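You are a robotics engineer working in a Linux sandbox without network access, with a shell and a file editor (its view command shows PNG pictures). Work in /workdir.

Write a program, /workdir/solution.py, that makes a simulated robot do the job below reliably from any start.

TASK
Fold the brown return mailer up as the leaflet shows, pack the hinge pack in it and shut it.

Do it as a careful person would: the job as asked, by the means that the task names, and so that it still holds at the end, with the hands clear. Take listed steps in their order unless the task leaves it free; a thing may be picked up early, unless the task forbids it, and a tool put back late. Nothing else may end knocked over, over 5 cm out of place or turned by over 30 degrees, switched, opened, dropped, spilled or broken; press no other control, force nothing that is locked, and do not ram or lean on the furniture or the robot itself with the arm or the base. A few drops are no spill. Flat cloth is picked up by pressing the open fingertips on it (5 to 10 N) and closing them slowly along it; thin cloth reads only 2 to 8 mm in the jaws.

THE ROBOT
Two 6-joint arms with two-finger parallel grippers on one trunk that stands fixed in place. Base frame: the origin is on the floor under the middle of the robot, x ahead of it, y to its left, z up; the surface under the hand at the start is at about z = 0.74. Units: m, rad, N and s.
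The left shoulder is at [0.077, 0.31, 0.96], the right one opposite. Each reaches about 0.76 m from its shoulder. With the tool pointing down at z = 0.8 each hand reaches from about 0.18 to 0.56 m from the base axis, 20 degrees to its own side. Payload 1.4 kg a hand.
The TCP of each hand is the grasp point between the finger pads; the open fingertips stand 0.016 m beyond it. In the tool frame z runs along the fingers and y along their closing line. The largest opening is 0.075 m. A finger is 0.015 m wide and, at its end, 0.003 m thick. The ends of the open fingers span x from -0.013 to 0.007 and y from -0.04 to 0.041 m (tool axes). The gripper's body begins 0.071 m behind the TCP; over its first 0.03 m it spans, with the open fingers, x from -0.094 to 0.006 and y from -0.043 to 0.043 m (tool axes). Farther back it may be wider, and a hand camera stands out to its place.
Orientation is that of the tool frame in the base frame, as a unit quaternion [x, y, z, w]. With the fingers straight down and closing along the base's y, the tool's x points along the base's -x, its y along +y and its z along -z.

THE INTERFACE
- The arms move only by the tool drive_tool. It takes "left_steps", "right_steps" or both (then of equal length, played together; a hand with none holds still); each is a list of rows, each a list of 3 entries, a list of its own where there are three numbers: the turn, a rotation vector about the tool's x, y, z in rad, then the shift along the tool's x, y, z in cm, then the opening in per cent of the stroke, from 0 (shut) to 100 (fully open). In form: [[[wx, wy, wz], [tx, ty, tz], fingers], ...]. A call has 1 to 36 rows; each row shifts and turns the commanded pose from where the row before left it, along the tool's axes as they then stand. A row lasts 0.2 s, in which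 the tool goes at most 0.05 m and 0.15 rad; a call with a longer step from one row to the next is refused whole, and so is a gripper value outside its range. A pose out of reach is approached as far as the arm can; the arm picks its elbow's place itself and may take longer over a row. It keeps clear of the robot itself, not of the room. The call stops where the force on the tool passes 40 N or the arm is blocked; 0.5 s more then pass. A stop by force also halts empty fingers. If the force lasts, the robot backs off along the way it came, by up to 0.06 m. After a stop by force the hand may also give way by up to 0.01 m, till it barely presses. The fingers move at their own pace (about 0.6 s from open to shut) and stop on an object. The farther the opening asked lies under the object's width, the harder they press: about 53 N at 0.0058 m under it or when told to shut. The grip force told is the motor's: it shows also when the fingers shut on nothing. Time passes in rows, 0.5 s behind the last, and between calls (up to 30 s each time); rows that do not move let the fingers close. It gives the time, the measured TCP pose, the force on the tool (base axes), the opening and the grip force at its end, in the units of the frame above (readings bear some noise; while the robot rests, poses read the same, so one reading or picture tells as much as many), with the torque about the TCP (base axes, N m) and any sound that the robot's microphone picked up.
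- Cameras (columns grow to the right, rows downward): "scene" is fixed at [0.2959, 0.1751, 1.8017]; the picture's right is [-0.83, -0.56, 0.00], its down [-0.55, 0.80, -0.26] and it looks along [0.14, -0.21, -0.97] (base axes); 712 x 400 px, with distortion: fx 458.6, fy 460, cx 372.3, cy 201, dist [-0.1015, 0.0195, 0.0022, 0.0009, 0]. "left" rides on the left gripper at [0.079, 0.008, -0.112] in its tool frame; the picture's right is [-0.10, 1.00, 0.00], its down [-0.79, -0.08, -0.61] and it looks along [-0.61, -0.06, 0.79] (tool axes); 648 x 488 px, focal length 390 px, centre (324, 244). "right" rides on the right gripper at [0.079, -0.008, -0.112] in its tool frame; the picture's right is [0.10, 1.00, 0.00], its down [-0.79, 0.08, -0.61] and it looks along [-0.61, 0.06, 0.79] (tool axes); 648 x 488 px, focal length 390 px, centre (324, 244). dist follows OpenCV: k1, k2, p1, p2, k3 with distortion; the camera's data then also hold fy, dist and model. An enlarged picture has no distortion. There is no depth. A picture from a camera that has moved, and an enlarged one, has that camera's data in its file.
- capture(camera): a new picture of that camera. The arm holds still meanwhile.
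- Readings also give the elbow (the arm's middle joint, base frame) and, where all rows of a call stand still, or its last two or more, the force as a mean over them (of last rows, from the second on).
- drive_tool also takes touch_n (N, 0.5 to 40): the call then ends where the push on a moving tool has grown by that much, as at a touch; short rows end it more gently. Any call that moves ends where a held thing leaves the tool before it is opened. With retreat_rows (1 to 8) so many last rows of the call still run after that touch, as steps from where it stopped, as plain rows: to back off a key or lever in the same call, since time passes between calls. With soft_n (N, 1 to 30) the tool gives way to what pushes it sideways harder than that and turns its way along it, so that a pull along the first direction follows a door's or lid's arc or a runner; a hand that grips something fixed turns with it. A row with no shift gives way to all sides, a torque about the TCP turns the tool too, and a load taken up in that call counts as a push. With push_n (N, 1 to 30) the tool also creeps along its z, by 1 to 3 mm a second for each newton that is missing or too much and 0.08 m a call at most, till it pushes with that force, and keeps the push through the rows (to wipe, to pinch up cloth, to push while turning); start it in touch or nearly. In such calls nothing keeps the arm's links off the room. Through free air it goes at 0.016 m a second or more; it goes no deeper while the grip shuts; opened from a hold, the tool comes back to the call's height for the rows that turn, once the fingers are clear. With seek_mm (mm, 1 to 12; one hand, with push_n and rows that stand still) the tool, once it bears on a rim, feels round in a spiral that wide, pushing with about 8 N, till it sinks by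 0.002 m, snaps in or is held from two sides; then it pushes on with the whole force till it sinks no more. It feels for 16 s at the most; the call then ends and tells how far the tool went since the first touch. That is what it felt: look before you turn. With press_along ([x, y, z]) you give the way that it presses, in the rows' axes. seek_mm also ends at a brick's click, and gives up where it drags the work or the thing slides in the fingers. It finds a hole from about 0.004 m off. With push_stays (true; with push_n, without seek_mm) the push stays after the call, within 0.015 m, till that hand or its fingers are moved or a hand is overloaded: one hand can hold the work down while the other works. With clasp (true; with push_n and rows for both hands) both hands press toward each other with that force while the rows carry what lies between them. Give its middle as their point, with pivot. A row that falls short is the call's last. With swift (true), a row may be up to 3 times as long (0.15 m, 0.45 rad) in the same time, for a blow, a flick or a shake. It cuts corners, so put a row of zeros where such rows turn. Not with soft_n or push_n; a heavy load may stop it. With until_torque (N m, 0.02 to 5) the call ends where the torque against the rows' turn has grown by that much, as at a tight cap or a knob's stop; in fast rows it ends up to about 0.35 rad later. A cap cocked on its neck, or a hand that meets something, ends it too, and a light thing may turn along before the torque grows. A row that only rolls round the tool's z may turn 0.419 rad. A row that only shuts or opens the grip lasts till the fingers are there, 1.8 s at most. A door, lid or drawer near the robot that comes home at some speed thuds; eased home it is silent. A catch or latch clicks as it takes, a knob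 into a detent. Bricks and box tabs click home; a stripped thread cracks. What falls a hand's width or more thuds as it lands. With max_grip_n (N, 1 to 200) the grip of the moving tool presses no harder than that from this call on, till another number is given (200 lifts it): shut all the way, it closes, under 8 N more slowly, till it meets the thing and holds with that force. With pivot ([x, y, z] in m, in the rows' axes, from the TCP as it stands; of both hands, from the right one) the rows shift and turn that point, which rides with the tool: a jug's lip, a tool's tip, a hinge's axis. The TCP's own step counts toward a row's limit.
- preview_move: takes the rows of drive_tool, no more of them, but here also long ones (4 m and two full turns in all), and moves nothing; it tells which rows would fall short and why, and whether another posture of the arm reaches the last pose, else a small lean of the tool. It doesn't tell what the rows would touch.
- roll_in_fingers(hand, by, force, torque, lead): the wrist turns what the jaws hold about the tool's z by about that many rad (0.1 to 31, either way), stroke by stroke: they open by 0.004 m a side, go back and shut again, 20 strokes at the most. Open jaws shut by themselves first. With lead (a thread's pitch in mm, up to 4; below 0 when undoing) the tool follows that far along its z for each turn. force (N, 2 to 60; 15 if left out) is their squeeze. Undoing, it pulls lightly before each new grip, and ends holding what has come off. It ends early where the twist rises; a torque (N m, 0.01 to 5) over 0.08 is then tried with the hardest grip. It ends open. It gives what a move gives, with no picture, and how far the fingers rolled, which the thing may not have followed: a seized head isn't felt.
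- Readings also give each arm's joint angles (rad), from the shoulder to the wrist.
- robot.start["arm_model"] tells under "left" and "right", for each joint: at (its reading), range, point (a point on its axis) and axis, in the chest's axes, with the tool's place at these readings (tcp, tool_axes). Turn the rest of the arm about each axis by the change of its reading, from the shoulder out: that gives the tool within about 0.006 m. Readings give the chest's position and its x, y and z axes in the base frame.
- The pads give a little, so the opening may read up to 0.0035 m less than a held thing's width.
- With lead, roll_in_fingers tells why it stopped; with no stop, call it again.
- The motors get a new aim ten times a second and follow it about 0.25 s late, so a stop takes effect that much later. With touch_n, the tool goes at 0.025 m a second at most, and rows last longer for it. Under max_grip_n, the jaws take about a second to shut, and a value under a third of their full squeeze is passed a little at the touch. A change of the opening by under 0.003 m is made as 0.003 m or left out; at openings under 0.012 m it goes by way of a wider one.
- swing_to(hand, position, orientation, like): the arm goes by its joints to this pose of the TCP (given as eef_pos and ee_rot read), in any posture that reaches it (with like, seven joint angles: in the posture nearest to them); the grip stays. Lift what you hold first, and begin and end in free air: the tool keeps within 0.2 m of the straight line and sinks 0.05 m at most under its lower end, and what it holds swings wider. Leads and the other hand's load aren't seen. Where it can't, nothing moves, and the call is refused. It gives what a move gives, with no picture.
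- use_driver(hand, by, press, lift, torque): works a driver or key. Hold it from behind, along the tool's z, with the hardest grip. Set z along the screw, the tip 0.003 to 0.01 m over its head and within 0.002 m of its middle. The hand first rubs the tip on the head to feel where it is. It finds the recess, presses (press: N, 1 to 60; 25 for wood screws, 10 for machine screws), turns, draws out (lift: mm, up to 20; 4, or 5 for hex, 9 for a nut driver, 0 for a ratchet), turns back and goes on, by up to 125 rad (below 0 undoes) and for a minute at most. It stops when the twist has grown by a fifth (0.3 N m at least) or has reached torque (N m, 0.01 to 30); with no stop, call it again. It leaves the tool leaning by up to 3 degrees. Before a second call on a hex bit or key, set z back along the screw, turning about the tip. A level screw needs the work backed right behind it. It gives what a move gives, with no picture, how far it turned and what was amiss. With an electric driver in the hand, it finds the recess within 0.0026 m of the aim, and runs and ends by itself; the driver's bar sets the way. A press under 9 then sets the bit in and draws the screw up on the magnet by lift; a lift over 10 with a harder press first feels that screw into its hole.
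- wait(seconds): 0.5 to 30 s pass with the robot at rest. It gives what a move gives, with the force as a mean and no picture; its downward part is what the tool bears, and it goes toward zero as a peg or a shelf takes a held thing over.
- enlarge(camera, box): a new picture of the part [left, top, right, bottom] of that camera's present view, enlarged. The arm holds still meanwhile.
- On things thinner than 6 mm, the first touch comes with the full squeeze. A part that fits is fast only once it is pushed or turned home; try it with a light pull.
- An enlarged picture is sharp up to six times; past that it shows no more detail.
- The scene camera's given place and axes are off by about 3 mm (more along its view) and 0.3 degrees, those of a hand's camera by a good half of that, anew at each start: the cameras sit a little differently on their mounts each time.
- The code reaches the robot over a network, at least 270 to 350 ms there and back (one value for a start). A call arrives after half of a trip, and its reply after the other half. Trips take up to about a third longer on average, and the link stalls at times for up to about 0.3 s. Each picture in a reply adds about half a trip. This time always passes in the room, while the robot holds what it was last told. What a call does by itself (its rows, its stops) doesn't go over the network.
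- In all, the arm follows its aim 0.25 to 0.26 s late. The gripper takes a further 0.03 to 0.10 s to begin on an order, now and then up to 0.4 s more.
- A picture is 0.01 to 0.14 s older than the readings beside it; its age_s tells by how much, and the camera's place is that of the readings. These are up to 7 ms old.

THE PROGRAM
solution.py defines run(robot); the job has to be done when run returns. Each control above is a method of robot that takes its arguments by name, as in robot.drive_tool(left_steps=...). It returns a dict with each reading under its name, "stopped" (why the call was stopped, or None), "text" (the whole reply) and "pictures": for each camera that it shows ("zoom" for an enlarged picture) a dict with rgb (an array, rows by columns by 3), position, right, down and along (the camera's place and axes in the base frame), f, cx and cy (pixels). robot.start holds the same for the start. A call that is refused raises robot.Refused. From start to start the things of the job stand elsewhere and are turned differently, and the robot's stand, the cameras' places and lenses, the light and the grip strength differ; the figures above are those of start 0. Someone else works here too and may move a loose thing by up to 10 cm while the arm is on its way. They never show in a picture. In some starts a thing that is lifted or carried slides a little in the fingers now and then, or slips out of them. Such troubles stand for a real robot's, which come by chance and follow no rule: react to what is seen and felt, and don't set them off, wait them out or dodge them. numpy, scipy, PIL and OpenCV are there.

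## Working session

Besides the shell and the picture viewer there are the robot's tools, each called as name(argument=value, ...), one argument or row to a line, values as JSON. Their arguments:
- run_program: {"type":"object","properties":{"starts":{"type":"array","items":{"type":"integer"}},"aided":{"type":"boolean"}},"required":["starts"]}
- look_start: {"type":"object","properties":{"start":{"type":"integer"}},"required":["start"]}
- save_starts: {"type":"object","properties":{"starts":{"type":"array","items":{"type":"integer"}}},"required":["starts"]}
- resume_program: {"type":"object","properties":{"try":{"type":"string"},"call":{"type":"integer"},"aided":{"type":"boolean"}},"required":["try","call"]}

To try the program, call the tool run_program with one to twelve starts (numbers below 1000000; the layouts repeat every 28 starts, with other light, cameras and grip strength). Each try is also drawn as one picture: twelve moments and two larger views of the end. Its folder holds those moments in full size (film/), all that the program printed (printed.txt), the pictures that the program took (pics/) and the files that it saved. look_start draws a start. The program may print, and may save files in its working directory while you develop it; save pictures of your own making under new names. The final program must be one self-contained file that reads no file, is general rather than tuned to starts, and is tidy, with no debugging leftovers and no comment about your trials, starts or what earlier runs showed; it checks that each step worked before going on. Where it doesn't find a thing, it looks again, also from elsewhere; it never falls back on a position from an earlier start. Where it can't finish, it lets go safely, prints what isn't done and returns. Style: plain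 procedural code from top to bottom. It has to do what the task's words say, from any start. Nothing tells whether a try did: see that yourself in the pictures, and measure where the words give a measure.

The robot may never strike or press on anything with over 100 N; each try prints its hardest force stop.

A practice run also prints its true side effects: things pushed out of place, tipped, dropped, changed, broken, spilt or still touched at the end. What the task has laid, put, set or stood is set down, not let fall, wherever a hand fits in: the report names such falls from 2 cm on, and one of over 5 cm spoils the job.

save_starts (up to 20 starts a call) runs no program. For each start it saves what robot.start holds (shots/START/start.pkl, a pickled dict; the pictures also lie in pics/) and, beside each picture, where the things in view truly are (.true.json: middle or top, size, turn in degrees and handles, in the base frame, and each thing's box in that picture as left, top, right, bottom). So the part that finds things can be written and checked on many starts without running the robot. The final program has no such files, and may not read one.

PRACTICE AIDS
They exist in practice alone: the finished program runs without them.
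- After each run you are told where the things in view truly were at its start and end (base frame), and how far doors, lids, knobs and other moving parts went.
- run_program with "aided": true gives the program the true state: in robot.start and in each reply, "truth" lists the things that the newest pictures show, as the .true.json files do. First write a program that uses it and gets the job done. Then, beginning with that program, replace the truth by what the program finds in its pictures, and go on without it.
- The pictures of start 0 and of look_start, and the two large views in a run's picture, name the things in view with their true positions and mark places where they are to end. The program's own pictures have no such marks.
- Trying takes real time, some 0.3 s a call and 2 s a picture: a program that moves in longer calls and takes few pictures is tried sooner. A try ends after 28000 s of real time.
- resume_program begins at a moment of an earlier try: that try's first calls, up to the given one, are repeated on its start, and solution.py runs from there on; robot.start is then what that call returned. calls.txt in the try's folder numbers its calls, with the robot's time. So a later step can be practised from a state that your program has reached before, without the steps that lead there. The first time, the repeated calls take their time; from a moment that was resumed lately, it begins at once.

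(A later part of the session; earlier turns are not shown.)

```bash
cd /workdir; ls; ls w w/src; cat w/mk; wc -l w/src/*.py w/*.py; cat w/src/a_base.py
```

```text
log.txt
pics
runs
shots
solution.py
start0
w
w:
L
__pycache__
cal24.pkl
cal52.pkl
calfit.py
clear.py
core.py
dev.py
dv.py
e0.png
e1.png
edge.py
final.py
fitc.py
fitk.py
folds.py
kin.py
lib.py
lid.py
log.txt
m.png
mk
model.py
mont.py
pushing.py
sheet0.png
sheet12.png
sheet24.png
shots.py
src
steps.py
t.py
t0.py
top.png
topv.py
z.png

w/src:
a_base.py
b_see.py
#!/bin/bash
cat /workdir/w/src/[a-z]_*.py > /workdir/w/final.py
   290 w/src/a_base.py
   245 w/src/b_see.py
    44 w/calfit.py
    23 w/clear.py
   237 w/core.py
   124 w/dev.py
    67 w/dv.py
     9 w/edge.py
   535 w/final.py
    36 w/fitc.py
    13 w/fitk.py
   338 w/folds.py
    59 w/kin.py
    22 w/lib.py
   199 w/lid.py
    30 w/model.py
    13 w/mont.py
    65 w/pushing.py
     5 w/shots.py
   104 w/steps.py
    14 w/t.py
     9 w/t0.py
    15 w/topv.py
  2496 total
"""Folds the return mailer as the leaflet shows, packs the hinge pack in it and shuts it.

Places on the mailer are given in mm in its own frame: the origin lies under the middle of the base,
x points to the right wall and y to the lid. Angles are in degrees, except those of the joints.
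"""
from itertools import product
from types import SimpleNamespace

import cv2
import numpy as np
from scipy.ndimage import map_coordinates
from scipy.spatial.transform import Rotation

TABLE = 0.74
UP = np.array([0, 0, 1.0])
SIDE = {"left": 1.0, "right": -1.0}
OTHER = {"left": "right", "right": "left"}
SHOULDER = {hand: np.array([0.06, 0.3 * side, 0.96]) for hand, side in SIDE.items()}
STROKE = 0.075
TIP = np.array([0, 0, 0.016])
WRIST = np.array([-0.0438, 0, -0.1666])
UPPER, FORE, FORE_OFFSET, LINK = 0.264, 0.2522, 0.24, 0.0737
LOW = np.array([-2.583, -1.536, 0.035, -1.536, 0.035, -2.059])
HIGH = np.array([3.019, 2.059, 3.054, 1.536, 3.107, 2.059])
STIFFNESS = np.array([80, 80, 80, 10, 10, 10.0])
MOST_LEAD = np.array([10, 10, 8, 3.5, 3.5, 1.2]) / STIFFNESS
CARD = 0.0028
CREASE = 2.75  # N m per rad and per metre of crease


class Trouble(Exception):
    """A step did not come out as it should."""


# ---------------------------------------------------------------- geometry

def vec(*numbers):
    return np.array(numbers, float)


def unit(v):
    return v / np.linalg.norm(v)


def flat(v):
    return v * vec(1, 1, 0)


def rot(v):
    return cv2.Rodrigues(np.asarray(v, float))[0]


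def turn(axis, degrees):
    return rot(axis * np.radians(degrees))


def sin(degrees):
    return np.sin(np.radians(degrees))


def cos(degrees):
    return np.cos(np.radians(degrees))


def wrapped(degrees):
    return (degrees + 180) % 360 - 180


def azimuth(v):
    return np.degrees(np.arctan2(v[1], v[0]))


def heading(degrees):
    return vec(cos(degrees), sin(degrees), 0)


def between(rows, count):
    """The rows of a table with evenly spaced ones put in, so many steps from each to the next."""
    rows = np.array(rows, float)
    return [a + (b - a) * i / count for a, b in zip(rows, rows[1:]) for i in range(count)] + [rows[-1]]


def tool(along, closing):
    """Tool axes with the fingers along one direction and the closing line as near another as may be."""
    z = unit(along)
    y = unit(closing - z * (closing @ z))
    return np.stack([np.cross(y, z), y, z], 1)


def finned(along, fin):
    """Tool axes with the fingers along one direction and their broad backs toward another."""
    return tool(along, np.cross(fin, along))


def leaning(lean):
    """Direction of fingers that point down while the hand leans by a level vector of degrees."""
    return rot(np.radians(np.cross(UP, lean))) @ -UP


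def fingertip(R, side, opening):
    """The tool point at the inner edge of the fingertip that lies toward a direction."""
    return TIP + vec(0, np.sign(R[:, 1] @ side) * opening / 2, 0)


# ---------------------------------------------------------------- the arms

def link_axes(yaw, pitch):
    """Axes of a link that is pitched from the vertical in the arm's plane; z runs along it."""
    return rot(UP * yaw) @ rot(vec(0, pitch, 0))


def forward(hand, q):
    s = SIDE[hand]
    yaw = -s * q[0]
    last = link_axes(yaw, q[1] + q[2] + q[3])
    wrist = (SHOULDER[hand] + 0.02 * heading(np.degrees(yaw)) + UPPER * link_axes(yaw, q[1])[:, 2]
             + FORE * link_axes(yaw, q[1] + q[2] - FORE_OFFSET)[:, 2] + LINK * last[:, 2])
    R = last @ rot(vec(-s * (q[4] - np.pi / 2), 0, 0)) @ rot(vec(0, 0, -s * q[5]))
    return wrist - R @ WRIST, R


def inverse(hand, p, R):
    """Joint angles for a TCP pose, and how far they stay from their limits (negative: out of reach)."""
    s = SIDE[hand]
    v = p + R @ WRIST - SHOULDER[hand]
    yaw = np.arctan2(v[1], v[0])
    z = rot(-UP * yaw) @ R[:, 2]
    pitch = np.arctan2(z[0], z[2]) % (2 * np.pi)
    swing = np.arcsin(np.clip(-z[1], -1, 1))
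    M = (link_axes(yaw, pitch) @ rot(vec(swing, 0, 0))).T @ R
    out, high = np.hypot(v[0], v[1]) - 0.02 - LINK * np.sin(pitch), v[2] - LINK * np.cos(pitch)
    span = np.hypot(out, high)
    bend = np.arccos(np.clip((span ** 2 - UPPER ** 2 - FORE ** 2) / (2 * UPPER * FORE), -1, 1))
    shoulder = np.arctan2(out, high) - np.arctan2(FORE * np.sin(bend), UPPER + FORE * np.cos(bend))
    elbow = bend + FORE_OFFSET
    q = vec(-s * yaw, shoulder, elbow, pitch - shoulder - elbow, np.pi / 2 - s * swing, -s * np.arctan2(M[1, 0], M[0, 0]))
    return q, min((q - LOW).min(), (HIGH - q).min(), (UPPER + FORE - span) * 10)


def jacobian(hand, q, point=TIP):
    """How a point of the tool and the tool's axes move with each joint."""
    p, R = forward(hand, q)
    columns = []
    for step in np.eye(6) * 1e-5:
        p1, R1 = forward(hand, q + step)
        columns.append(np.r_[p1 - p + (R1 - R) @ point, Rotation.from_matrix(R1 @ R.T).as_rotvec()] / 1e-5)
    return np.array(columns).T


def margin(hand, P, R):
    """How well the arm reaches a pose of the fingertips, and keeps its wrist and camera off the trunk."""
    nearest = min((P + R @ (point - TIP))[0] - size for point, size in ((WRIST, 0.04), (vec(0.079, 0, -0.112), 0.025)))
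    return min(inverse(hand, P - R @ TIP, R)[1], (nearest - 0.17) * 10)


def read_pose(bot, hand):
    return np.array(bot.reply[hand + "_eef_pos"]), Rotation.from_quat(bot.reply[hand + "_ee_rot"]).as_matrix()


def joints(bot, hand):
    return inverse(hand, *read_pose(bot, hand))[0]


def where(bot, hand, point=TIP):
    """Calibrated place of a tool point, and the tool's axes."""
    p, R = forward(hand, joints(bot, hand) + bot.offset[hand])
    return p + R @ point, R


def gap(bot, hand):
    return bot.reply[hand + "_finger_gap"]


def aim_at(hand, q, opening=None):
    return (*forward(hand, np.clip(q, LOW + 0.02, HIGH - 0.02)), opening)


def goal(bot, hand, P, R, opening=None, force=None, moment=None, point=TIP):
    """The aim that brings a tool point to P while the soft arm exerts a force and a moment there."""
    q, room = inverse(hand, P - R @ point, R)
    if room < -0.06:
        raise Trouble(f"the {hand} hand can't reach {np.round(P, 2)}")
    wrench = np.r_[np.zeros(3) if force is None else force, np.zeros(3) if moment is None else moment]
    if wrench.any():
        q = q + jacobian(hand, q, point).T @ wrench / STIFFNESS
    return aim_at(hand, q - bot.offset[hand], opening)


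def shifted(bot, hand, shift=np.zeros(3), opening=None):
    p, R = bot.aim[hand]
    return p + shift, R, opening


def slack(bot, hand, shift=np.zeros(3), opening=None):
    """The aim that lets the hand's push go, shifted."""
    p, R = read_pose(bot, hand)
    return p + shift, R, opening


def swung(bot, hand, end):
    """A path by the joints from the present aim to another, which doesn't dip below the lower of the two."""
    q0, q1 = inverse(hand, *bot.aim[hand])[0], inverse(hand, *end[:2])[0]
    count = int(np.abs(q1 - q0).max() / 0.25) + 1
    floor = min(bot.aim[hand][0][2], end[0][2])
    path = [forward(hand, q0 + (q1 - q0) * i / count) for i in range(1, count)]
    return [(p + UP * max(0, floor - p[2]), R, end[2]) for p, R in path] + [end]


def rows_for(bot, hand, path, step, swing):
    p0, R0 = bot.aim[hand]
    rows = []
    for p1, R1, opening in path:
        if opening is not None:
            bot.opening[hand] = float(np.clip(opening / STROKE * 100, 0, 100))
        spin = Rotation.from_matrix(R0.T @ R1).as_rotvec()
        count = int(max(1, np.ceil(np.linalg.norm(p1 - p0) / step), np.ceil(np.linalg.norm(spin) / swing)))
        for i in range(count):
            shift = (R0 @ rot(spin * i / count)).T @ (p1 - p0) / count
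            rows.append([(spin / count).tolist(), (shift * 100).tolist(), bot.opening[hand]])
        p0, R0 = p1, R1
    bot.aim[hand] = p0, R0
    return rows


def drive(bot, paths, step=0.04, swing=0.13, **options):
    """Plays paths of aims (place, axes, opening), given by hand, together."""
    rows = {hand: rows_for(bot, hand, path, step, swing) for hand, path in paths.items()}
    count = max(len(r) for r in rows.values())
    for hand in rows:
        rows[hand] += [[[0, 0, 0], [0, 0, 0], bot.opening[hand]]] * (count - len(rows[hand]))
    for i in range(0, count, 36):
        bot.reply = bot.robot.drive_tool(**{hand + "_steps": r[i:i + 36] for hand, r in rows.items()}, **options)
        bot.clicks += bot.reply["text"].count("click")
        if bot.reply["stopped"] or "out of reach" in bot.reply["text"]:
            for hand in rows:
                bot.aim[hand] = read_pose(bot, hand)
            if "left the tool" not in bot.reply["text"]:
                raise Trouble("a move was cut short")
            return


def move(bot, hand, path, **options):
    drive(bot, {hand: path}, **options)


def trace(bot, paths, steady=None):
    """Takes the fingertips through poses (place, axes, opening), given by hand, against whatever resists.

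    After each step the joints are aimed further by what they have fallen short. A steady hand keeps its place.
    """
    count = max(len(path) for path in paths.values())
    if steady:
        paths = {**paths, steady: [(*where(bot, steady), None)] * count}
    lead = {hand: inverse(hand, *bot.aim[hand])[0] - joints(bot, hand) for hand in paths}
    for i in range(count):
        wanted = {hand: inverse(hand, *goal(bot, hand, *path[i])[:2])[0] for hand, path in paths.items()}
        drive(bot, {hand: [aim_at(hand, q + lead[hand], paths[hand][i][2])] for hand, q in wanted.items()}, step=0.015, swing=0.1)
        for hand, q in wanted.items():
            lead[hand] = np.clip(lead[hand] + 0.8 * (q - joints(bot, hand)), -MOST_LEAD, MOST_LEAD)


def settle(bot, hand, P, R):
    """In free air, takes out what the joints' friction leaves of the way to a pose."""
    for _ in range(3):
        if np.linalg.norm(P - where(bot, hand)[0]) < 0.0015:
            break
        trace(bot, {hand: [(P, R, None)]})


def come_to(bot, hand, P, R, opening, *detour):
    """Swings the hand to P plus the first of some shifts, and goes on by the others to P."""
    move(bot, hand, swung(bot, hand, goal(bot, hand, P + detour[0], R, opening))
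         + [goal(bot, hand, P + shift, R) for shift in detour[1:]] + [goal(bot, hand, P, R)], step=0.03)
    settle(bot, hand, P, R)


def withdraw(bot, hand, back, up=0.0):
    R = read_pose(bot, hand)[1]
    move(bot, hand, [slack(bot, hand), slack(bot, hand, up * UP - back * R[:, 2])], step=0.025)


def park(bot, *hands):
    R = finned(-UP, heading(0))
    drive(bot, {hand: swung(bot, hand, goal(bot, hand, vec(0.30, 0.36 * SIDE[hand], 0.92), R)) for hand in hands})


def wait(bot, seconds):
    bot.reply = bot.robot.wait(seconds=seconds)
```

```bash
cd /workdir; cat w/src/b_see.py
```

```text
# ---------------------------------------------------------------- the things' shapes

def mailer_panels():
    """For each panel: its parent, a point and the direction of its crease, and its outline in the flat blank."""
    panels = {"base": (None, None, None, [(-93, -54), (93, -54), (93, 54), (-93, 54)]),
              "front": ("base", (0, -54), (-1, 0), [(-90.5, -54), (-90.5, -107), (90.5, -107), (90.5, -54)]),
              "back": ("base", (0, 54), (1, 0), [(-90.5, 54), (90.5, 54), (90.5, 107), (-90.5, 107)]),
              "lid": ("back", (0, 107.1), (1, 0), [(-83, 107), (83, 107), (83, 212), (-83, 212)]),
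              "flap": ("lid", (0, 211.5), (1, 0), [(-78, 212), (78, 212), (78, 239), (72, 254), (56, 260.6),
                                                   (-56, 260.6), (-72, 254), (-78, 239)])}
    ear = [(90.5, 57), (138, 57), (140.5, 60), (140.5, 88), (116, 103), (90.5, 105)]
    wing = [(83, 110.5), (96, 114), (108, 124), (119, 139), (127, 153.5), (127, 191), (83, 206)]
    for hand, side in SIDE.items():
        for name, parent, x, outline in (
                ("front ear", "front", 90, [(x, -y) for x, y in ear]), ("back ear", "back", 90, ear), ("wing", "lid", 82, wing),
                ("outer", "base", 93.3, [(93.3, -55.8), (146.3, -55.8), (146.3, 55.8), (93.3, 55.8)]),
                ("top", hand + " outer", 146.3, [(146.3, -51.5), (153.3, -51.3), (153.3, 51.3), (146.3, 51.5)]),
                ("inner", hand + " top", 153.3, [(153.3, -51.3), (205.2, -48.6), (205.2, 48.6), (153.3, 51.3)])):
            panels[hand + " " + name] = parent, (-side * x, 0), (0, side), [(-side * x, y) for x, y in outline]
    return panels


MAILER = SimpleNamespace(panels=mailer_panels(), thickness=CARD)
PACK = SimpleNamespace(panels={"pack": (None, None, None, [(-50, -26), (50, -26), (50, 26), (-50, 26)])}, thickness=0.026)


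def placed(shape, x, y, yaw):
    return SimpleNamespace(shape=shape, origin=vec(x, y, TABLE), axes=turn(UP, yaw), angles={})


def yaw_of(thing):
    return azimuth(thing.axes[:, 0])


def spot(thing, x, y, z=0.0):
    """The place of a point given in mm in a thing's frame."""
    return thing.origin + thing.axes @ vec(x, y, z) / 1000


def corners(thing):
    """The corners of each panel, on both of its faces."""
    frames, found = {}, {}
    for name, (parent, point, axis, outline) in thing.shape.panels.items():
        R, p = frames.get(parent, (thing.axes, thing.origin))
        if name in thing.angles:
            hinge, Q = vec(*point, CARD * 500) / 1000, turn(vec(*axis, 0), thing.angles[name])
            R, p = R @ Q, p + R @ (hinge - Q @ hinge)
        frames[name] = R, p
        found[name] = p + vec(*[(x / 1000, y / 1000, z) for z in (0, thing.shape.thickness) for x, y in outline]) @ R.T
    return found


def nudged(thing, change, loose=()):
    """A copy of a thing, shifted (m), turned (rad) and with its loose creases bent (degrees) by a list of numbers."""
    angles = {**thing.angles, **{name: thing.angles.get(name, 0) + more for name, more in zip(loose, change[6:])}}
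    return SimpleNamespace(shape=thing.shape, origin=thing.origin + change[:3], axes=rot(change[3:6]) @ thing.axes, angles=angles)


# ---------------------------------------------------------------- seeing

def view_of(bot, camera, picture):
    """A picture's redness and yellowness, which tell card, wood and grey apart in any light, and where it was taken from."""
    logs = np.log(cv2.GaussianBlur(picture["rgb"].astype(np.float32), (0, 0), 1.0) + 4)
    view = SimpleNamespace(camera=camera, red=logs[..., 0] - logs[..., 1], yellow=logs[..., 0] - logs[..., 2],
                           f=picture["f"], centre=vec(picture["cx"], picture["cy"]), place=vec(*picture["position"]),
                           axes=np.stack([picture["right"], picture["down"], picture["along"]], 1))
    if camera in SIDE:
        p, R = read_pose(bot, camera)
        view.joints, view.place, view.axes = joints(bot, camera), R.T @ (view.place - p), R.T @ view.axes
    return view


def lens(view, offset, mount):
    """A view's calibrated projection: from places to pixels and depths."""
    p, R = forward(view.camera, view.joints + offset[view.camera]) if view.camera in SIDE else (np.zeros(3), np.eye(3))
    place, axes = p + R @ (view.place + mount[view.camera][:3]), R @ rot(mount[view.camera][3:]) @ view.axes

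    def project(points):
        seen = (points - place) @ axes
        return view.centre + view.f * seen[..., :2] / np.maximum(seen[..., 2:], 0.01), seen[..., 2]
    return project


def scene_view(bot, centre, radius):
    """An enlarged picture of what lies within a radius of a place."""
    whole = bot.robot.start["pictures"]["scene"]
    pixel, depth = lens(view_of(bot, "scene", whole), bot.offset, bot.mount)(centre)
    size = whole["rgb"].shape[1::-1]
    low, high = (np.clip(pixel + sign * radius * whole["f"] / depth, 0, size) for sign in (-1, 1))
    return view_of(bot, "scene", bot.robot.enlarge(camera="scene", box=[int(n) for n in (*low, *high)])["pictures"]["zoom"])


def hand_view(bot, hand):
    return view_of(bot, hand, bot.robot.capture(camera=hand)["pictures"][hand])


def sampled(image, pixels):
    return map_coordinates(image, [pixels[..., 1] - 0.5, pixels[..., 0] - 0.5], order=1, cval=np.nan)


def wood_tint(red, yellow):
    """Redness and yellowness of the bare table, from pixels that mostly show it."""
    near = np.abs(yellow - np.nanpercentile(yellow, 55)) < 0.06
    return np.median(red[near]), np.median(yellow[near])


def silhouette(view, project, thing):
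    """The pixels that a thing covers, and each panel's outline as numbers of its corners."""
    mask, outlines, first = np.zeros(view.red.shape, np.uint8), [], 0
    for name, points in corners(thing).items():
        pixels, depth = project(points)
        if depth.min() > 0.02:
            hull = cv2.convexHull(pixels.astype(np.float32), returnPoints=False)[:, 0]
            cv2.fillConvexPoly(mask, np.int32((pixels[hull] - 0.5) * 16), 1, shift=4)
            outlines.append((name, first + hull))
        first += len(points)
    return mask, outlines


def likeness(view, mask, shape):
    """For each pixel 1 where it has the shape's colour, 0 on the table, and no number where the robot hides both."""
    away = cv2.distanceTransform(1 - mask, cv2.DIST_L2, 3)
    around = (away > 6) & (away < 70)
    if around.sum() < 200:
        return np.full(mask.shape, np.nan)
    red, yellow = wood_tint(view.red[around], view.yellow[around])
    if shape is PACK:
        return np.clip((yellow - view.yellow) / 0.2, 0, 1)
    grey = cv2.dilate(np.uint8(view.yellow < yellow - 0.12), np.ones((5, 5)))
    return np.where(grey, np.nan, np.clip((view.red - red) / 0.056, -0.3, 1.5))


def find_edges(view, project, thing, reach):
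    """Looks for the thing's silhouette within some metres of where it should be."""
    mask, outlines = silhouette(view, project, thing)
    points = np.concatenate(list(corners(thing).values()))
    pixels, depth = project(points)
    samples = [(a, b, t, name) for name, hull in outlines for a, b in zip(hull, np.roll(hull, -1))
               for count in [int(min(np.linalg.norm(points[b] - points[a]) / 0.005, np.linalg.norm(pixels[b] - pixels[a]) / 4))]
               for t in (np.arange(count) + 0.5) / max(count, 1)]
    a, b, t, names = (np.array(column) for column in zip(*samples or [(0, 1, 0.5, "")]))
    at, deep = project(points[a] + (points[b] - points[a]) * t[:, None])
    normal = (pixels[b] - pixels[a])[:, ::-1] * vec(1, -1)
    normal /= np.linalg.norm(normal, axis=1, keepdims=True)
    across = lambda image, steps: sampled(image, at[:, None] + steps[:, None] * normal[:, None])
    free = across(mask.astype(np.float32), vec(1.5, 3, 6)).sum(1) < 0.3
    span = max(3, int(reach * view.f / max(np.median(deep), 0.1)))
    steps = np.arange(-span - 4, span + 4.1, 0.5)
    profile = across(likeness(view, mask, thing.shape), steps)
    drop = sum(profile[:, 8 - k:len(steps) - 8 - k] - profile[:, 8 + k:len(steps) - 8 + k] for k in (2, 4, 6, 8)) / 4
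    best = (np.nan_to_num(drop) - 0.15 * np.abs(steps[8:-8]) / span).argmax(1)
    hit = free & (np.nan_to_num(drop[np.arange(len(best)), best]) > 0.4)
    return SimpleNamespace(a=a[hit], b=b[hit], t=t[hit, None], normal=normal[hit], names=names[hit],
                           pixels=(at + steps[8:-8][best, None] * normal)[hit],
                           in_sight=names[free & np.isfinite(drop[:, 2 * span])])


def misfit(project, points, edges):
    """How many pixels a thing's outline lies off the edges that were found."""
    pixels = project(points[edges.a] + (points[edges.b] - points[edges.a]) * edges.t)[0]
    return ((pixels - edges.pixels) * edges.normal).sum(1)


def solve(residuals, x, spread, scale):
    """Robust least squares over numbers that are expected near zero; gives them and their uncertainty."""
    for _ in range(5):
        r = residuals(x)
        J = np.stack([residuals(x + step) - r for step in np.diag(spread) * 0.01], 1) * 100
        weight = 0.15 / (1 + (r / scale) ** 2)
        covariance = np.linalg.inv(J.T * weight @ J + np.eye(len(x)))
        x = x - spread * (covariance @ (J.T @ (weight * r) + x / spread))
    return x, spread * np.sqrt(np.diag(covariance))


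def fit(bot, views, thing, spread, loose=(), reach=0.02):
    """Fits a thing's pose and its loose creases to its silhouette in some views."""
    lenses = [lens(view, bot.offset, bot.mount) for view in views]
    change = np.zeros(len(spread))

    def residuals(change):
        points = np.concatenate(list(corners(nudged(thing, change, loose)).values()))
        return np.concatenate([misfit(project, points, found) for project, found in zip(lenses, edges)])

    for near in np.geomspace(reach, 0.003, 5):
        edges = [find_edges(view, project, nudged(thing, change, loose), near) for view, project in zip(views, lenses)]
        change, doubt = solve(residuals, change, spread, near * 350)
    agreeing = np.concatenate([found.names for found in edges])[np.abs(residuals(change)) < 3]
    in_sight = np.concatenate([found.in_sight for found in edges])
    return SimpleNamespace(thing=nudged(thing, change, loose), doubt=doubt, edges=edges, agreeing=agreeing, in_sight=in_sight,
                           share=len(agreeing) / max(len(in_sight), 1))


LYING = vec(0.03, 0.03, 1e-5, 1e-5, 1e-5, 0.2)
CELL = 0.004
MAP_X, MAP_Y = np.arange(0.1, 0.86, CELL), np.arange(-0.66, 0.56, CELL)


def top_view(bot, view, height):
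    """Maps of how much redder and yellower than the table a view shows a level plane."""
    places = np.stack(np.broadcast_arrays(MAP_X[:, None], MAP_Y, TABLE + height), -1)
    pixels, depth = lens(view, bot.offset, bot.mount)(places)
    red, yellow = (np.where(depth > 0.02, sampled(image, pixels), np.nan) for image in (view.red, view.yellow))
    middle = (np.abs(places[..., 0] - 0.52) < 0.2) & (np.abs(places[..., 1] + 0.12) < 0.35)
    tint = wood_tint(red[middle], yellow[middle])
    return red - tint[0], yellow - tint[1]


def search(score, shape, band, yaws):
    """The pose at which a flat shape covers the most of a map's score, and a band round it the least."""
    half = int(np.abs([panel[3][i] for panel in shape.panels.values() for i in range(len(panel[3]))]).max() / 1000 / CELL * 1.15) + band
    padded, best = np.pad(np.float32(score), half), (-np.inf, None)
    for yaw in yaws:
        inside = np.zeros((2 * half + 1,) * 2, np.uint8)
        for points in corners(placed(shape, 0, 0, yaw)).values():
            cv2.fillConvexPoly(inside, cv2.convexHull(np.int32(np.round(points[:, 1::-1] / CELL) + half)), 1)
        around = cv2.dilate(inside, np.ones((2 * band + 1,) * 2)) - inside
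        _, value, _, (j, i) = cv2.minMaxLoc(cv2.matchTemplate(padded, np.float32(inside / inside.sum() - around / around.sum()), cv2.TM_CCORR))
        if value > best[0]:
            best = value, placed(shape, MAP_X[i], MAP_Y[j], yaw)
    return best


def is_wood(red, yellow):
    return (np.abs(red) < 0.028) & (np.abs(yellow) < 0.09)


def is_card(red, yellow):
    return (red >= 0.028) & (red < 0.09) & (yellow > 0.04)


def spot_blank(bot, view):
    red, yellow = top_view(bot, view, CARD)
    value, blank = search(1.0 * is_card(red, yellow) - is_wood(red, yellow), MAILER, 5, range(0, 360, 4))
    return blank if value > 0.8 else None


def spot_pack(bot, view):
    """The pack is a patch of white with a blue stripe, with the table all round it."""
    red, yellow = top_view(bot, view, PACK.thickness * 0.8)
    blue = cv2.boxFilter(np.float32(yellow < -0.42), -1, (21, 21))
    score = np.where(yellow < -0.1, np.where(blue > 0.02, 1.0, 0.3), np.isnan(yellow) * 0.3)
    value, pack = search(score, PACK, 5, range(0, 180, 6))
    return pack if value > 0.55 else None
```

```bash
cd /workdir; cat w/folds.py
```

```text
from core import *
import core
from dv import note, cap, zoom, truebox, log, I
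CREASE = 0.5 / 0.182


def crease_moment(length, angle, rest=0.0):
    """What a crease of that length resists with at an angle that it is being bent to."""
    return CREASE * length * np.radians(max(0, angle - max(rest, 0.55 * (angle - 8))))


GRIP_X = 72


def wall_grip(box, x, base, wall, depth=30):
    """Place of the fingertips and tool axes that hold the front wall, with the base raised about the back crease."""
    ex, ey, _ = box.axes.T
    out = lambda angle: -ey * cos(angle) + UP * sin(angle)
    P = spot(box, x, 54, 1.4) + 0.108 * out(base) + (53 - depth) / 1000 * out(base + wall)
    return P, finned(-out(base + wall), -ex)


def raise_edge(bot, box):
    """The right hand stands on the base and rolls the front wall's edge off the table; the left slips under it."""
    ex, ey, _ = box.axes.T
    span, push = 0.069, -24 * UP
    upright = finned(-UP, -ex)
    rolled = lambda degrees: turn(-ex, degrees) @ upright
    inner = lambda g: fingertip(upright, ey, g)
    outer = fingertip(upright, -ey, span)
    roll = lambda: np.degrees(np.arcsin(-np.sign(upright[:, 1] @ ey) * where(bot, "right")[1][2, 1]))
    catch = wall_grip(box, GRIP_X, 0, 28)[1]
    low = lambda g: fingertip(catch, -UP, g)
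    left = lambda y, z: goal(bot, "left", spot(box, GRIP_X, y, z), catch, 0.045, point=low(0.045))
    right = lambda y, z: goal(bot, "right", spot(box, -45, y, z), rolled(-11), span, point=outer)

    drive(bot, {"right": swung(bot, "right", right(-120, 50)) + [right(-120, 12)],
                "left": swung(bot, "left", left(-165, 70)) + [left(-150, 14)]}, max_grip_n=200)
    move(bot, "right", [right(-120, -4)] * 2, step=0.006)
    height = (where(bot, "right", outer)[0][2] - TABLE) * 1000
    move(bot, "right", [right(-91, height - 3)] * 2, step=0.006)
    edge, level = where(bot, "right", outer)[0], -2
    for _ in range(3):
        R = rolled(level)
        move(bot, "right", [goal(bot, "right", edge + R @ (TIP - outer), R, span, push)] * 3, step=0.008, swing=0.06)
        asked, level = level, roll()
        if abs(asked - level) < 1.5:
            break
    R, bearing = rolled(level), inner(span * 0.4)
    stand = where(bot, "right", inner(span))[0] + R @ (bearing - inner(span))
    move(bot, "right", [goal(bot, "right", stand, R, 0.04, push, point=bearing)] * 7, max_grip_n=14)
    bite = gap(bot, "right")
    stand = where(bot, "right", inner(bite))[0]
    edge = where(bot, "right", fingertip(upright, -ey, bite))[0]
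    box.origin = box.origin + ey * ((edge - spot(box, 0, -107)) @ ey)
    for more in (0, 5, 10):
        move(bot, "right", [goal(bot, "right", stand, rolled(level + more), 0.04, push, point=inner(bite))] * 2, swing=0.02)
        log(f"   {roll():.1f} g{gap(bot, 'right') * 1000:.1f} F{bot.robot.T['front wall']['now']}")
        if gap(bot, "right") < max(0.05, bite - 0.006):
            raise Trouble("the front wall's edge slipped")
    move(bot, "left", [left(-125, 6)], step=0.01)
    rise = 5.5 - (where(bot, "left", low(0.045))[0][2] - TABLE) * 1000 + 6
    move(bot, "left", [left(-93, rise)], step=0.01)
    note(bot, f"under {rise:.1f}", "left", "right")
    move(bot, "right", [goal(bot, "right", stand, rolled(level + 10), STROKE, push * 0.6, point=inner(STROKE))] * 2, max_grip_n=200)

    def beneath(angle, depth, opening, load=0.0):
        P, R = wall_grip(box, GRIP_X, 0, angle, depth)
        R = wall_grip(box, GRIP_X, 0, max(28, angle - 5))[1]
        normal = ey * sin(angle) + UP * cos(angle)
        return goal(bot, "left", P - normal * CARD / 2, R, opening, normal * load, point=low(opening))

    move(bot, "left", [beneath(a, 14, 0.045, a / 9) for a in (18, 26, 35, 45, 52, 52, 52, 52)], step=0.008)
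    note(bot, "up", "left", "right")
    move(bot, "left", [beneath(a, d, 0.045) for a, d in ((38, 14), (22, 14), (18, 30), (24, 32))], step=0.008)
    note(bot, "in", "left", "right")
    move(bot, "left", [beneath(28, 31, g) for g in (0.04, 0.03, 0.02, 0.01, 0, 0, 0, 0)])
    move(bot, "right", [slack(bot, "right"), slack(bot, "right", 0.08 * UP, 0)])
    park(bot, "right")
    note(bot, "pinched", "left")
    if gap(bot, "left") < 0.0015:
        raise Trouble("the front wall isn't in the jaws")


def press(bot, hand, P, R, force):
    """Sets the shut fingers down on P and leans on it."""
    move(bot, hand, swung(bot, hand, goal(bot, hand, P - 0.05 * R[:, 2] + 0.02 * UP, R, 0)) + [goal(bot, hand, P + 0.012 * UP, R)])
    settle(bot, hand, P + 0.012 * UP, R)
    move(bot, hand, [goal(bot, hand, P, R, force=-UP * force / 4), goal(bot, hand, P, R, force=-UP * force)], step=0.012)


def withdraw(bot, hand, back=0.05, up=0.02):
    R = read_pose(bot, hand)[1]
    move(bot, hand, [slack(bot, hand), slack(bot, hand, up * UP - back * R[:, 2])], step=0.025)


def crease_back(bot, box):
    """The right hand pins the back wall and the left swings the base up about its crease."""
    ex, ey, _ = box.axes.T
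    press(bot, "right", spot(box, 20, 76, 3), finned(leaning(45, ey), -ex), 18)
    note(bot, "pinned", "left", "right")

    def raised(angle, load=True):
        P, R = wall_grip(box, GRIP_X, angle, 28 - 28 * angle / 95)
        along, normal = ey * cos(angle) - UP * sin(angle), ey * sin(angle) + UP * cos(angle)
        force = normal * crease_moment(0.182, angle) / 0.13 + along * 4 * sin(angle) ** 2
        return goal(bot, "left", P, R, force=force * load)

    for top in (30, 60, 96):
        move(bot, "left", [raised(a) for a in np.arange(top - 30, top + 1, 6)])
        note(bot, f"base {top}", "left", "right")
    wait(bot, 10)
    move(bot, "left", [raised(a, False) for a in (80, 68, 56)])
    note(bot, "eased", "left", "right")
    withdraw(bot, "right", 0.06, 0.06)
    park(bot, "right")
    move(bot, "left", [raised(a, False) for a in range(48, -1, -8)])
    note(bot, "lowered", "left")


def carry(bot, box, hand, origin, yaw, lift=0.008):
    """Takes the held box to another place on the table."""
    p, R = bot.aim[hand]
    swing = (yaw - azimuth(box.axes[:, 0]) + 180) % 360 - 180
    path = []
    for part, height in [(0, lift)] + [(t, lift) for t in np.linspace(0, 1, 6)[1:]] + [(1, 0)]:
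        Q = turn(UP, swing * part)
        path.append((box.origin + (origin - box.origin) * part + Q @ (p - box.origin) + UP * height, Q @ R, None))
    move(bot, hand, path, step=0.025, swing=0.1)
    box.origin, box.axes = origin, turn(UP, yaw)


def sweep(bot, hand, poses, forces):
    """Pushes the fingertips through (place, axes, opening) poses, making up for what the soft arm gives way."""
    extra = np.zeros(3)
    for (P, R, opening), force in zip(poses, forces):
        move(bot, hand, [goal(bot, hand, P, R, opening, force + extra)], step=0.012, swing=0.1, holding=False)
        J = jacobian(hand, joints(bot, hand), TIP)[:3]
        miss = P - where(bot, hand)[0]
        extra = extra + 0.9 * np.linalg.solve(J / STIFFNESS @ J.T + 0.001 * np.eye(3), miss)
        extra *= min(1, 12 / np.linalg.norm(extra))
        if bot.robot.verbose: note(bot, f"miss {I(bot.robot.box.axes.T @ miss * 1000)}", hand)


def overbend_back(bot, box):
    ex, ey, _ = box.axes.T
    P, R = wall_grip(box, GRIP_X, 0, 42)
    hinge = spot(box, GRIP_X, -54, 1.4)
    move(bot, "left", [goal(bot, "left", hinge, R, force=-8 * UP + 3 * ey, moment=-0.2 * ex, point=TIP + R.T @ (hinge - P))], step=0.01)
    note(bot, "held", "left")

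    away = heading(-90)

    def pose(angle):
        way = -ey * sin(angle) + UP * cos(angle)
        P = spot(box, 0, 54, 1.4) + 0.038 * (ey * cos(angle) + UP * sin(angle)) - 0.004 * way
        lean = np.interp(angle, (45, 90, 150), (66, 52, 22))
        return P, finned(leaning(lean, away), -ex), way

    P, R, _ = pose(45)
    move(bot, "right", swung(bot, "right", goal(bot, "right", P + 0.16 * away + 0.02 * UP, R, 0))
         + [goal(bot, "right", P + d * away, R) for d in (0.12, 0.02)])
    note(bot, "behind", "right")
    angles = (52, 68, 84, 100, 115, 130, 142, 148, 148)
    sweep(bot, "right", [(*pose(a)[:2], None) for a in angles], [pose(a)[2] * crease_moment(0.182, a, 45) / 0.07 for a in angles])
    wait(bot, 10)
    note(bot, "held", "left", "right")
    move(bot, "right", [goal(bot, "right", *pose(a)[:2]) for a in (130, 110, 90, 75)], step=0.015)
    withdraw(bot, "right", 0.06, 0)
    park(bot, "right")
    note(bot, "free", "left")


def bend_front(bot, box, hand, P, R, angle, rest, down):
    """The aim that holds the pinched front wall at an angle and the box on the table; P, R: the grip with the wall upright."""
    ex, ey, _ = box.axes.T
    hinge = spot(box, 0, -54, 1.4)
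    hinge = hinge + ex * ((P - hinge) @ ex)
    moment = -ex * crease_moment(0.182, angle, rest)
    return goal(bot, hand, hinge, turn(-ex, angle - 90) @ R, None, -UP * down, moment, TIP + R.T @ (hinge - P))


def crease_front(bot, box):
    P, R = wall_grip(box, GRIP_X, 0, 90, 22)
    move(bot, "left", [bend_front(bot, box, "left", P, R, a, 22, 8) for a in range(45, 116, 10)], step=0.01, swing=0.1)
    note(bot, "front", "left")
    wait(bot, 10)
    move(bot, "left", [bend_front(bot, box, "left", P, R, a, 90, 0) for a in (100, 85, 70, 64)], step=0.01, swing=0.1)
    note(bot, "eased", "left")


def let_go(bot, hand):
    move(bot, hand, [slack(bot, hand), slack(bot, hand, opening=0.03), slack(bot, hand), slack(bot, hand)])
    withdraw(bot, hand, 0.06, 0)
    park(bot, hand)


def outward(box, hand):
    """The way from the box's middle to its end that faces this hand."""
    return -SIDE[hand] * box.axes[:, 0]


def upright_grip(box, hand):
    out = outward(box, hand)
    return spot(box, 0, -54, 24) + 0.052 * out, finned(leaning(32, out), -out)


def take_front(bot, box, hand, angle):
    """Pinches the front wall, which stands at that angle, from above."""
    P, R = upright_grip(box, hand)
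    hinge, Q = spot(box, 0, -54, 1.4), turn(-box.axes[:, 0], angle - 90)
    P, R = hinge + Q @ (P - hinge), Q @ R
    over = P - 0.05 * R[:, 2]
    move(bot, hand, swung(bot, hand, goal(bot, hand, over + 0.05 * UP, R, 0.04)) + [goal(bot, hand, over, R), goal(bot, hand, P, R)], step=0.025)
    settle(bot, hand, P, R)
    move(bot, hand, [shifted(bot, hand, 0 * UP, 0)] * 3)
    note(bot, "taken", hand)
    if gap(bot, hand) < 0.0015:
        raise Trouble("the front wall isn't in the jaws")


def hold_down(bot, box, hand, rest):
    P, R = upright_grip(box, hand)
    move(bot, hand, [bend_front(bot, box, hand, P, R, a, rest, down) for a, down in ((rest, 5), (88, 12))], step=0.01, swing=0.1)
    note(bot, "held down", hand)


EAR_LEAN = {1: ((0, 45, 90, 155), (32, 33, 30, 20), (0, -15, -32, -43)), -1: ((0, 45, 90, 155), (20, 28, 28, 32), (-40, -35, -22, -6))}


def ear_pose(box, hand, end, angle, radius=38, height=20):
    """Fingertips' place and tool axes against the outer face of the back (1) or front (-1) ear, and the way of the push."""
    out, ey = outward(box, hand), box.axes[:, 1]
    along, way = out * cos(angle) - end * ey * sin(angle), -out * sin(angle) - end * ey * cos(angle)
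    P = spot(box, 0, 54 * end, height) + 0.09 * out + radius / 1000 * along - 0.006 * way
    at, outwards, backwards = EAR_LEAN[end]
    lean = np.interp(angle, at, outwards) * out + np.interp(angle, at, backwards) * ey
    return P, finned(leaning(np.linalg.norm(lean), lean), ey), way


def fold_ear(bot, box, hand, end):
    out = outward(box, hand)
    P, R, way = ear_pose(box, hand, end, 0)
    P = P - way * (0.036 if end > 0 else 0.014)
    move(bot, hand, swung(bot, hand, goal(bot, hand, P + 0.05 * out + 0.06 * UP, R, 0))
         + [goal(bot, hand, P + 0.04 * out, R), goal(bot, hand, P, R)], step=0.025)
    settle(bot, hand, P, R)
    note(bot, "by the ear", hand)
    angles = (0, 25, 50, 75, 100, 120, 140, 155, 155)
    poses = [ear_pose(box, hand, end, a) for a in angles]
    sweep(bot, hand, [(P, R, None) for P, R, _ in poses], [p[2] * crease_moment(0.048, a) / 0.045 for p, a in zip(poses, angles)])
    wait(bot, 6)
    move(bot, hand, [goal(bot, hand, *ear_pose(box, hand, end, a)[:2]) for a in (135, 110, 85, 65)], step=0.015)
    move(bot, hand, [shifted(bot, hand, 0.03 * out + 0.06 * UP)])
    note(bot, "ear done", hand)


def right_back(bot, box, hand):
    """Pushes the back wall upright by the lid's wing."""
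    out, ey = outward(box, hand), box.axes[:, 1]
    R = finned(leaning(58, out - 0.25 * ey), ey)
    behind = lambda angle, x: goal(bot, hand, spot(box, 0, 60, 1.4) + x * out + 0.112 * UP + 0.112 * ey * cos(angle) / sin(angle), R, 0)
    move(bot, hand, [behind(85, 0.16), behind(62, 0.155), behind(62, 0.108)], step=0.025)
    move(bot, hand, [behind(a, 0.108) for a in (80, 100, 100, 100, 100)], step=0.012)
    note(bot, "righted", hand)
    move(bot, hand, [behind(80, 0.108), behind(75, 0.16)], step=0.02)
    note(bot, "left it", hand)


def side_pose(box, hand, outer, curl, dip, opening):
    """Tool pose with the upper fingertip on the inner wall, which is curled that far over from the outer wall."""
    out, ey = outward(box, hand), box.axes[:, 1]
    e = lambda angle: out * cos(angle) + UP * sin(angle)
    tip = (spot(box, 0, -8, 1.4) + 0.0933 * out + 0.053 * e(outer) + 0.007 * e(outer + min(curl, 90))
           + np.interp(curl, (0, 140), (0.03, 0.044)) * e(outer + curl) - 0.002 * e(outer + curl + 90))
    closing = e(90 + dip)
    R = tool(-e(dip) + ey * np.interp(outer + curl, (0, 150), (0.2, 0.5)), closing)
    if R[:, 0] @ ey > 0:
        R = R @ turn(UP, 180)
    return tip - closing * opening / 2000, R, opening / 1000


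SIDE_PATH = ((12, 0, 28, 0), (30, 0, 28, 0), (50, 0, 28, 0), (70, 0, 28, 15), (90, 0, 30, 40), (90, 25, 36, 50), (90, 50, 44, 56), (90, 75, 52, 58),
             (90, 100, 62, 56), (90, 125, 72, 48), (90, 145, 80, 37), (90, 162, 86, 25), (90, 180, 90, 11))


def side_grip(box, hand):
    P, R, _ = side_pose(box, hand, 90, 180, 90, 11)
    return P + 0.005 * UP, R


def hold_side(bot, box, hand):
    P, R = side_grip(box, hand)
    move(bot, hand, [goal(bot, hand, P, R, 0, -12 * UP, 0.5 * np.cross(outward(box, hand), UP))] * 4, max_grip_n=200)
    note(bot, "holds the side", hand)


def tilted_by_side(bot, box, hand):
    P, R = side_grip(box, hand)
    Q = turn(np.cross(UP, outward(box, hand)), 8)
    return [goal(bot, hand, P, R), goal(bot, hand, P + 0.002 * UP, Q @ R)]


def tilted_by_front(bot, box, hand):
    P, R = upright_grip(box, hand)
    p, eased, _ = bend_front(bot, box, hand, P, R, 64, 90, 0)
    return [bend_front(bot, box, hand, P, R, 70, 90, 3), (p + 0.035 * UP, eased, None)]


def fold_side(bot, box, hand, tilted):
    holder, out = OTHER[hand], outward(box, hand)
    held = bot.aim[holder]
    P, R, _ = side_pose(box, hand, 0, 0, 28, 0)
    P = P + 0.014 * UP
    drive(bot, {holder: tilted, hand: swung(bot, hand, goal(bot, hand, P + 0.05 * out + 0.05 * UP, R, 0)) + [goal(bot, hand, P + 0.05 * out, R)]})
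    settle(bot, hand, P + 0.05 * out, R)
    note(bot, "lifted", holder, hand)
    move(bot, hand, [goal(bot, hand, P, R), goal(bot, hand, *side_pose(box, hand, *SIDE_PATH[0]))], step=0.012)
    move(bot, holder, [tilted[0], (*held, None)], step=0.012)
    note(bot, "under", holder, hand)
    poses = [side_pose(box, hand, *p) for p in SIDE_PATH[1:-1]]
    sweep(bot, hand, poses, [np.zeros(3)] * len(poses))


def seat_tabs(bot, box, hand):
    P, R = side_grip(box, hand)
    inward = np.cross(outward(box, hand), UP)
    bot.clicks = 0
    move(bot, hand, [goal(bot, hand, P, R, 0)] * 4, holding=False, max_grip_n=200)
    note(bot, "squeezed", hand)
    P = where(bot, hand)[0]
    for angle in (0, 6, 12, 17, 22):
        move(bot, hand, [goal(bot, hand, P, turn(inward, angle) @ R, 0, -15 * UP, inward * min(0.8, angle / 6))] * 3, holding=False, max_grip_n=30)
        note(bot, f"roll {angle} {bot.clicks}", hand)
        if bot.clicks >= 2:
            break
    move(bot, hand, [slack(bot, hand, opening=0.03)] * 3 + [goal(bot, hand, *side_grip(box, hand))], holding=False)
    note(bot, "opened", hand)
```

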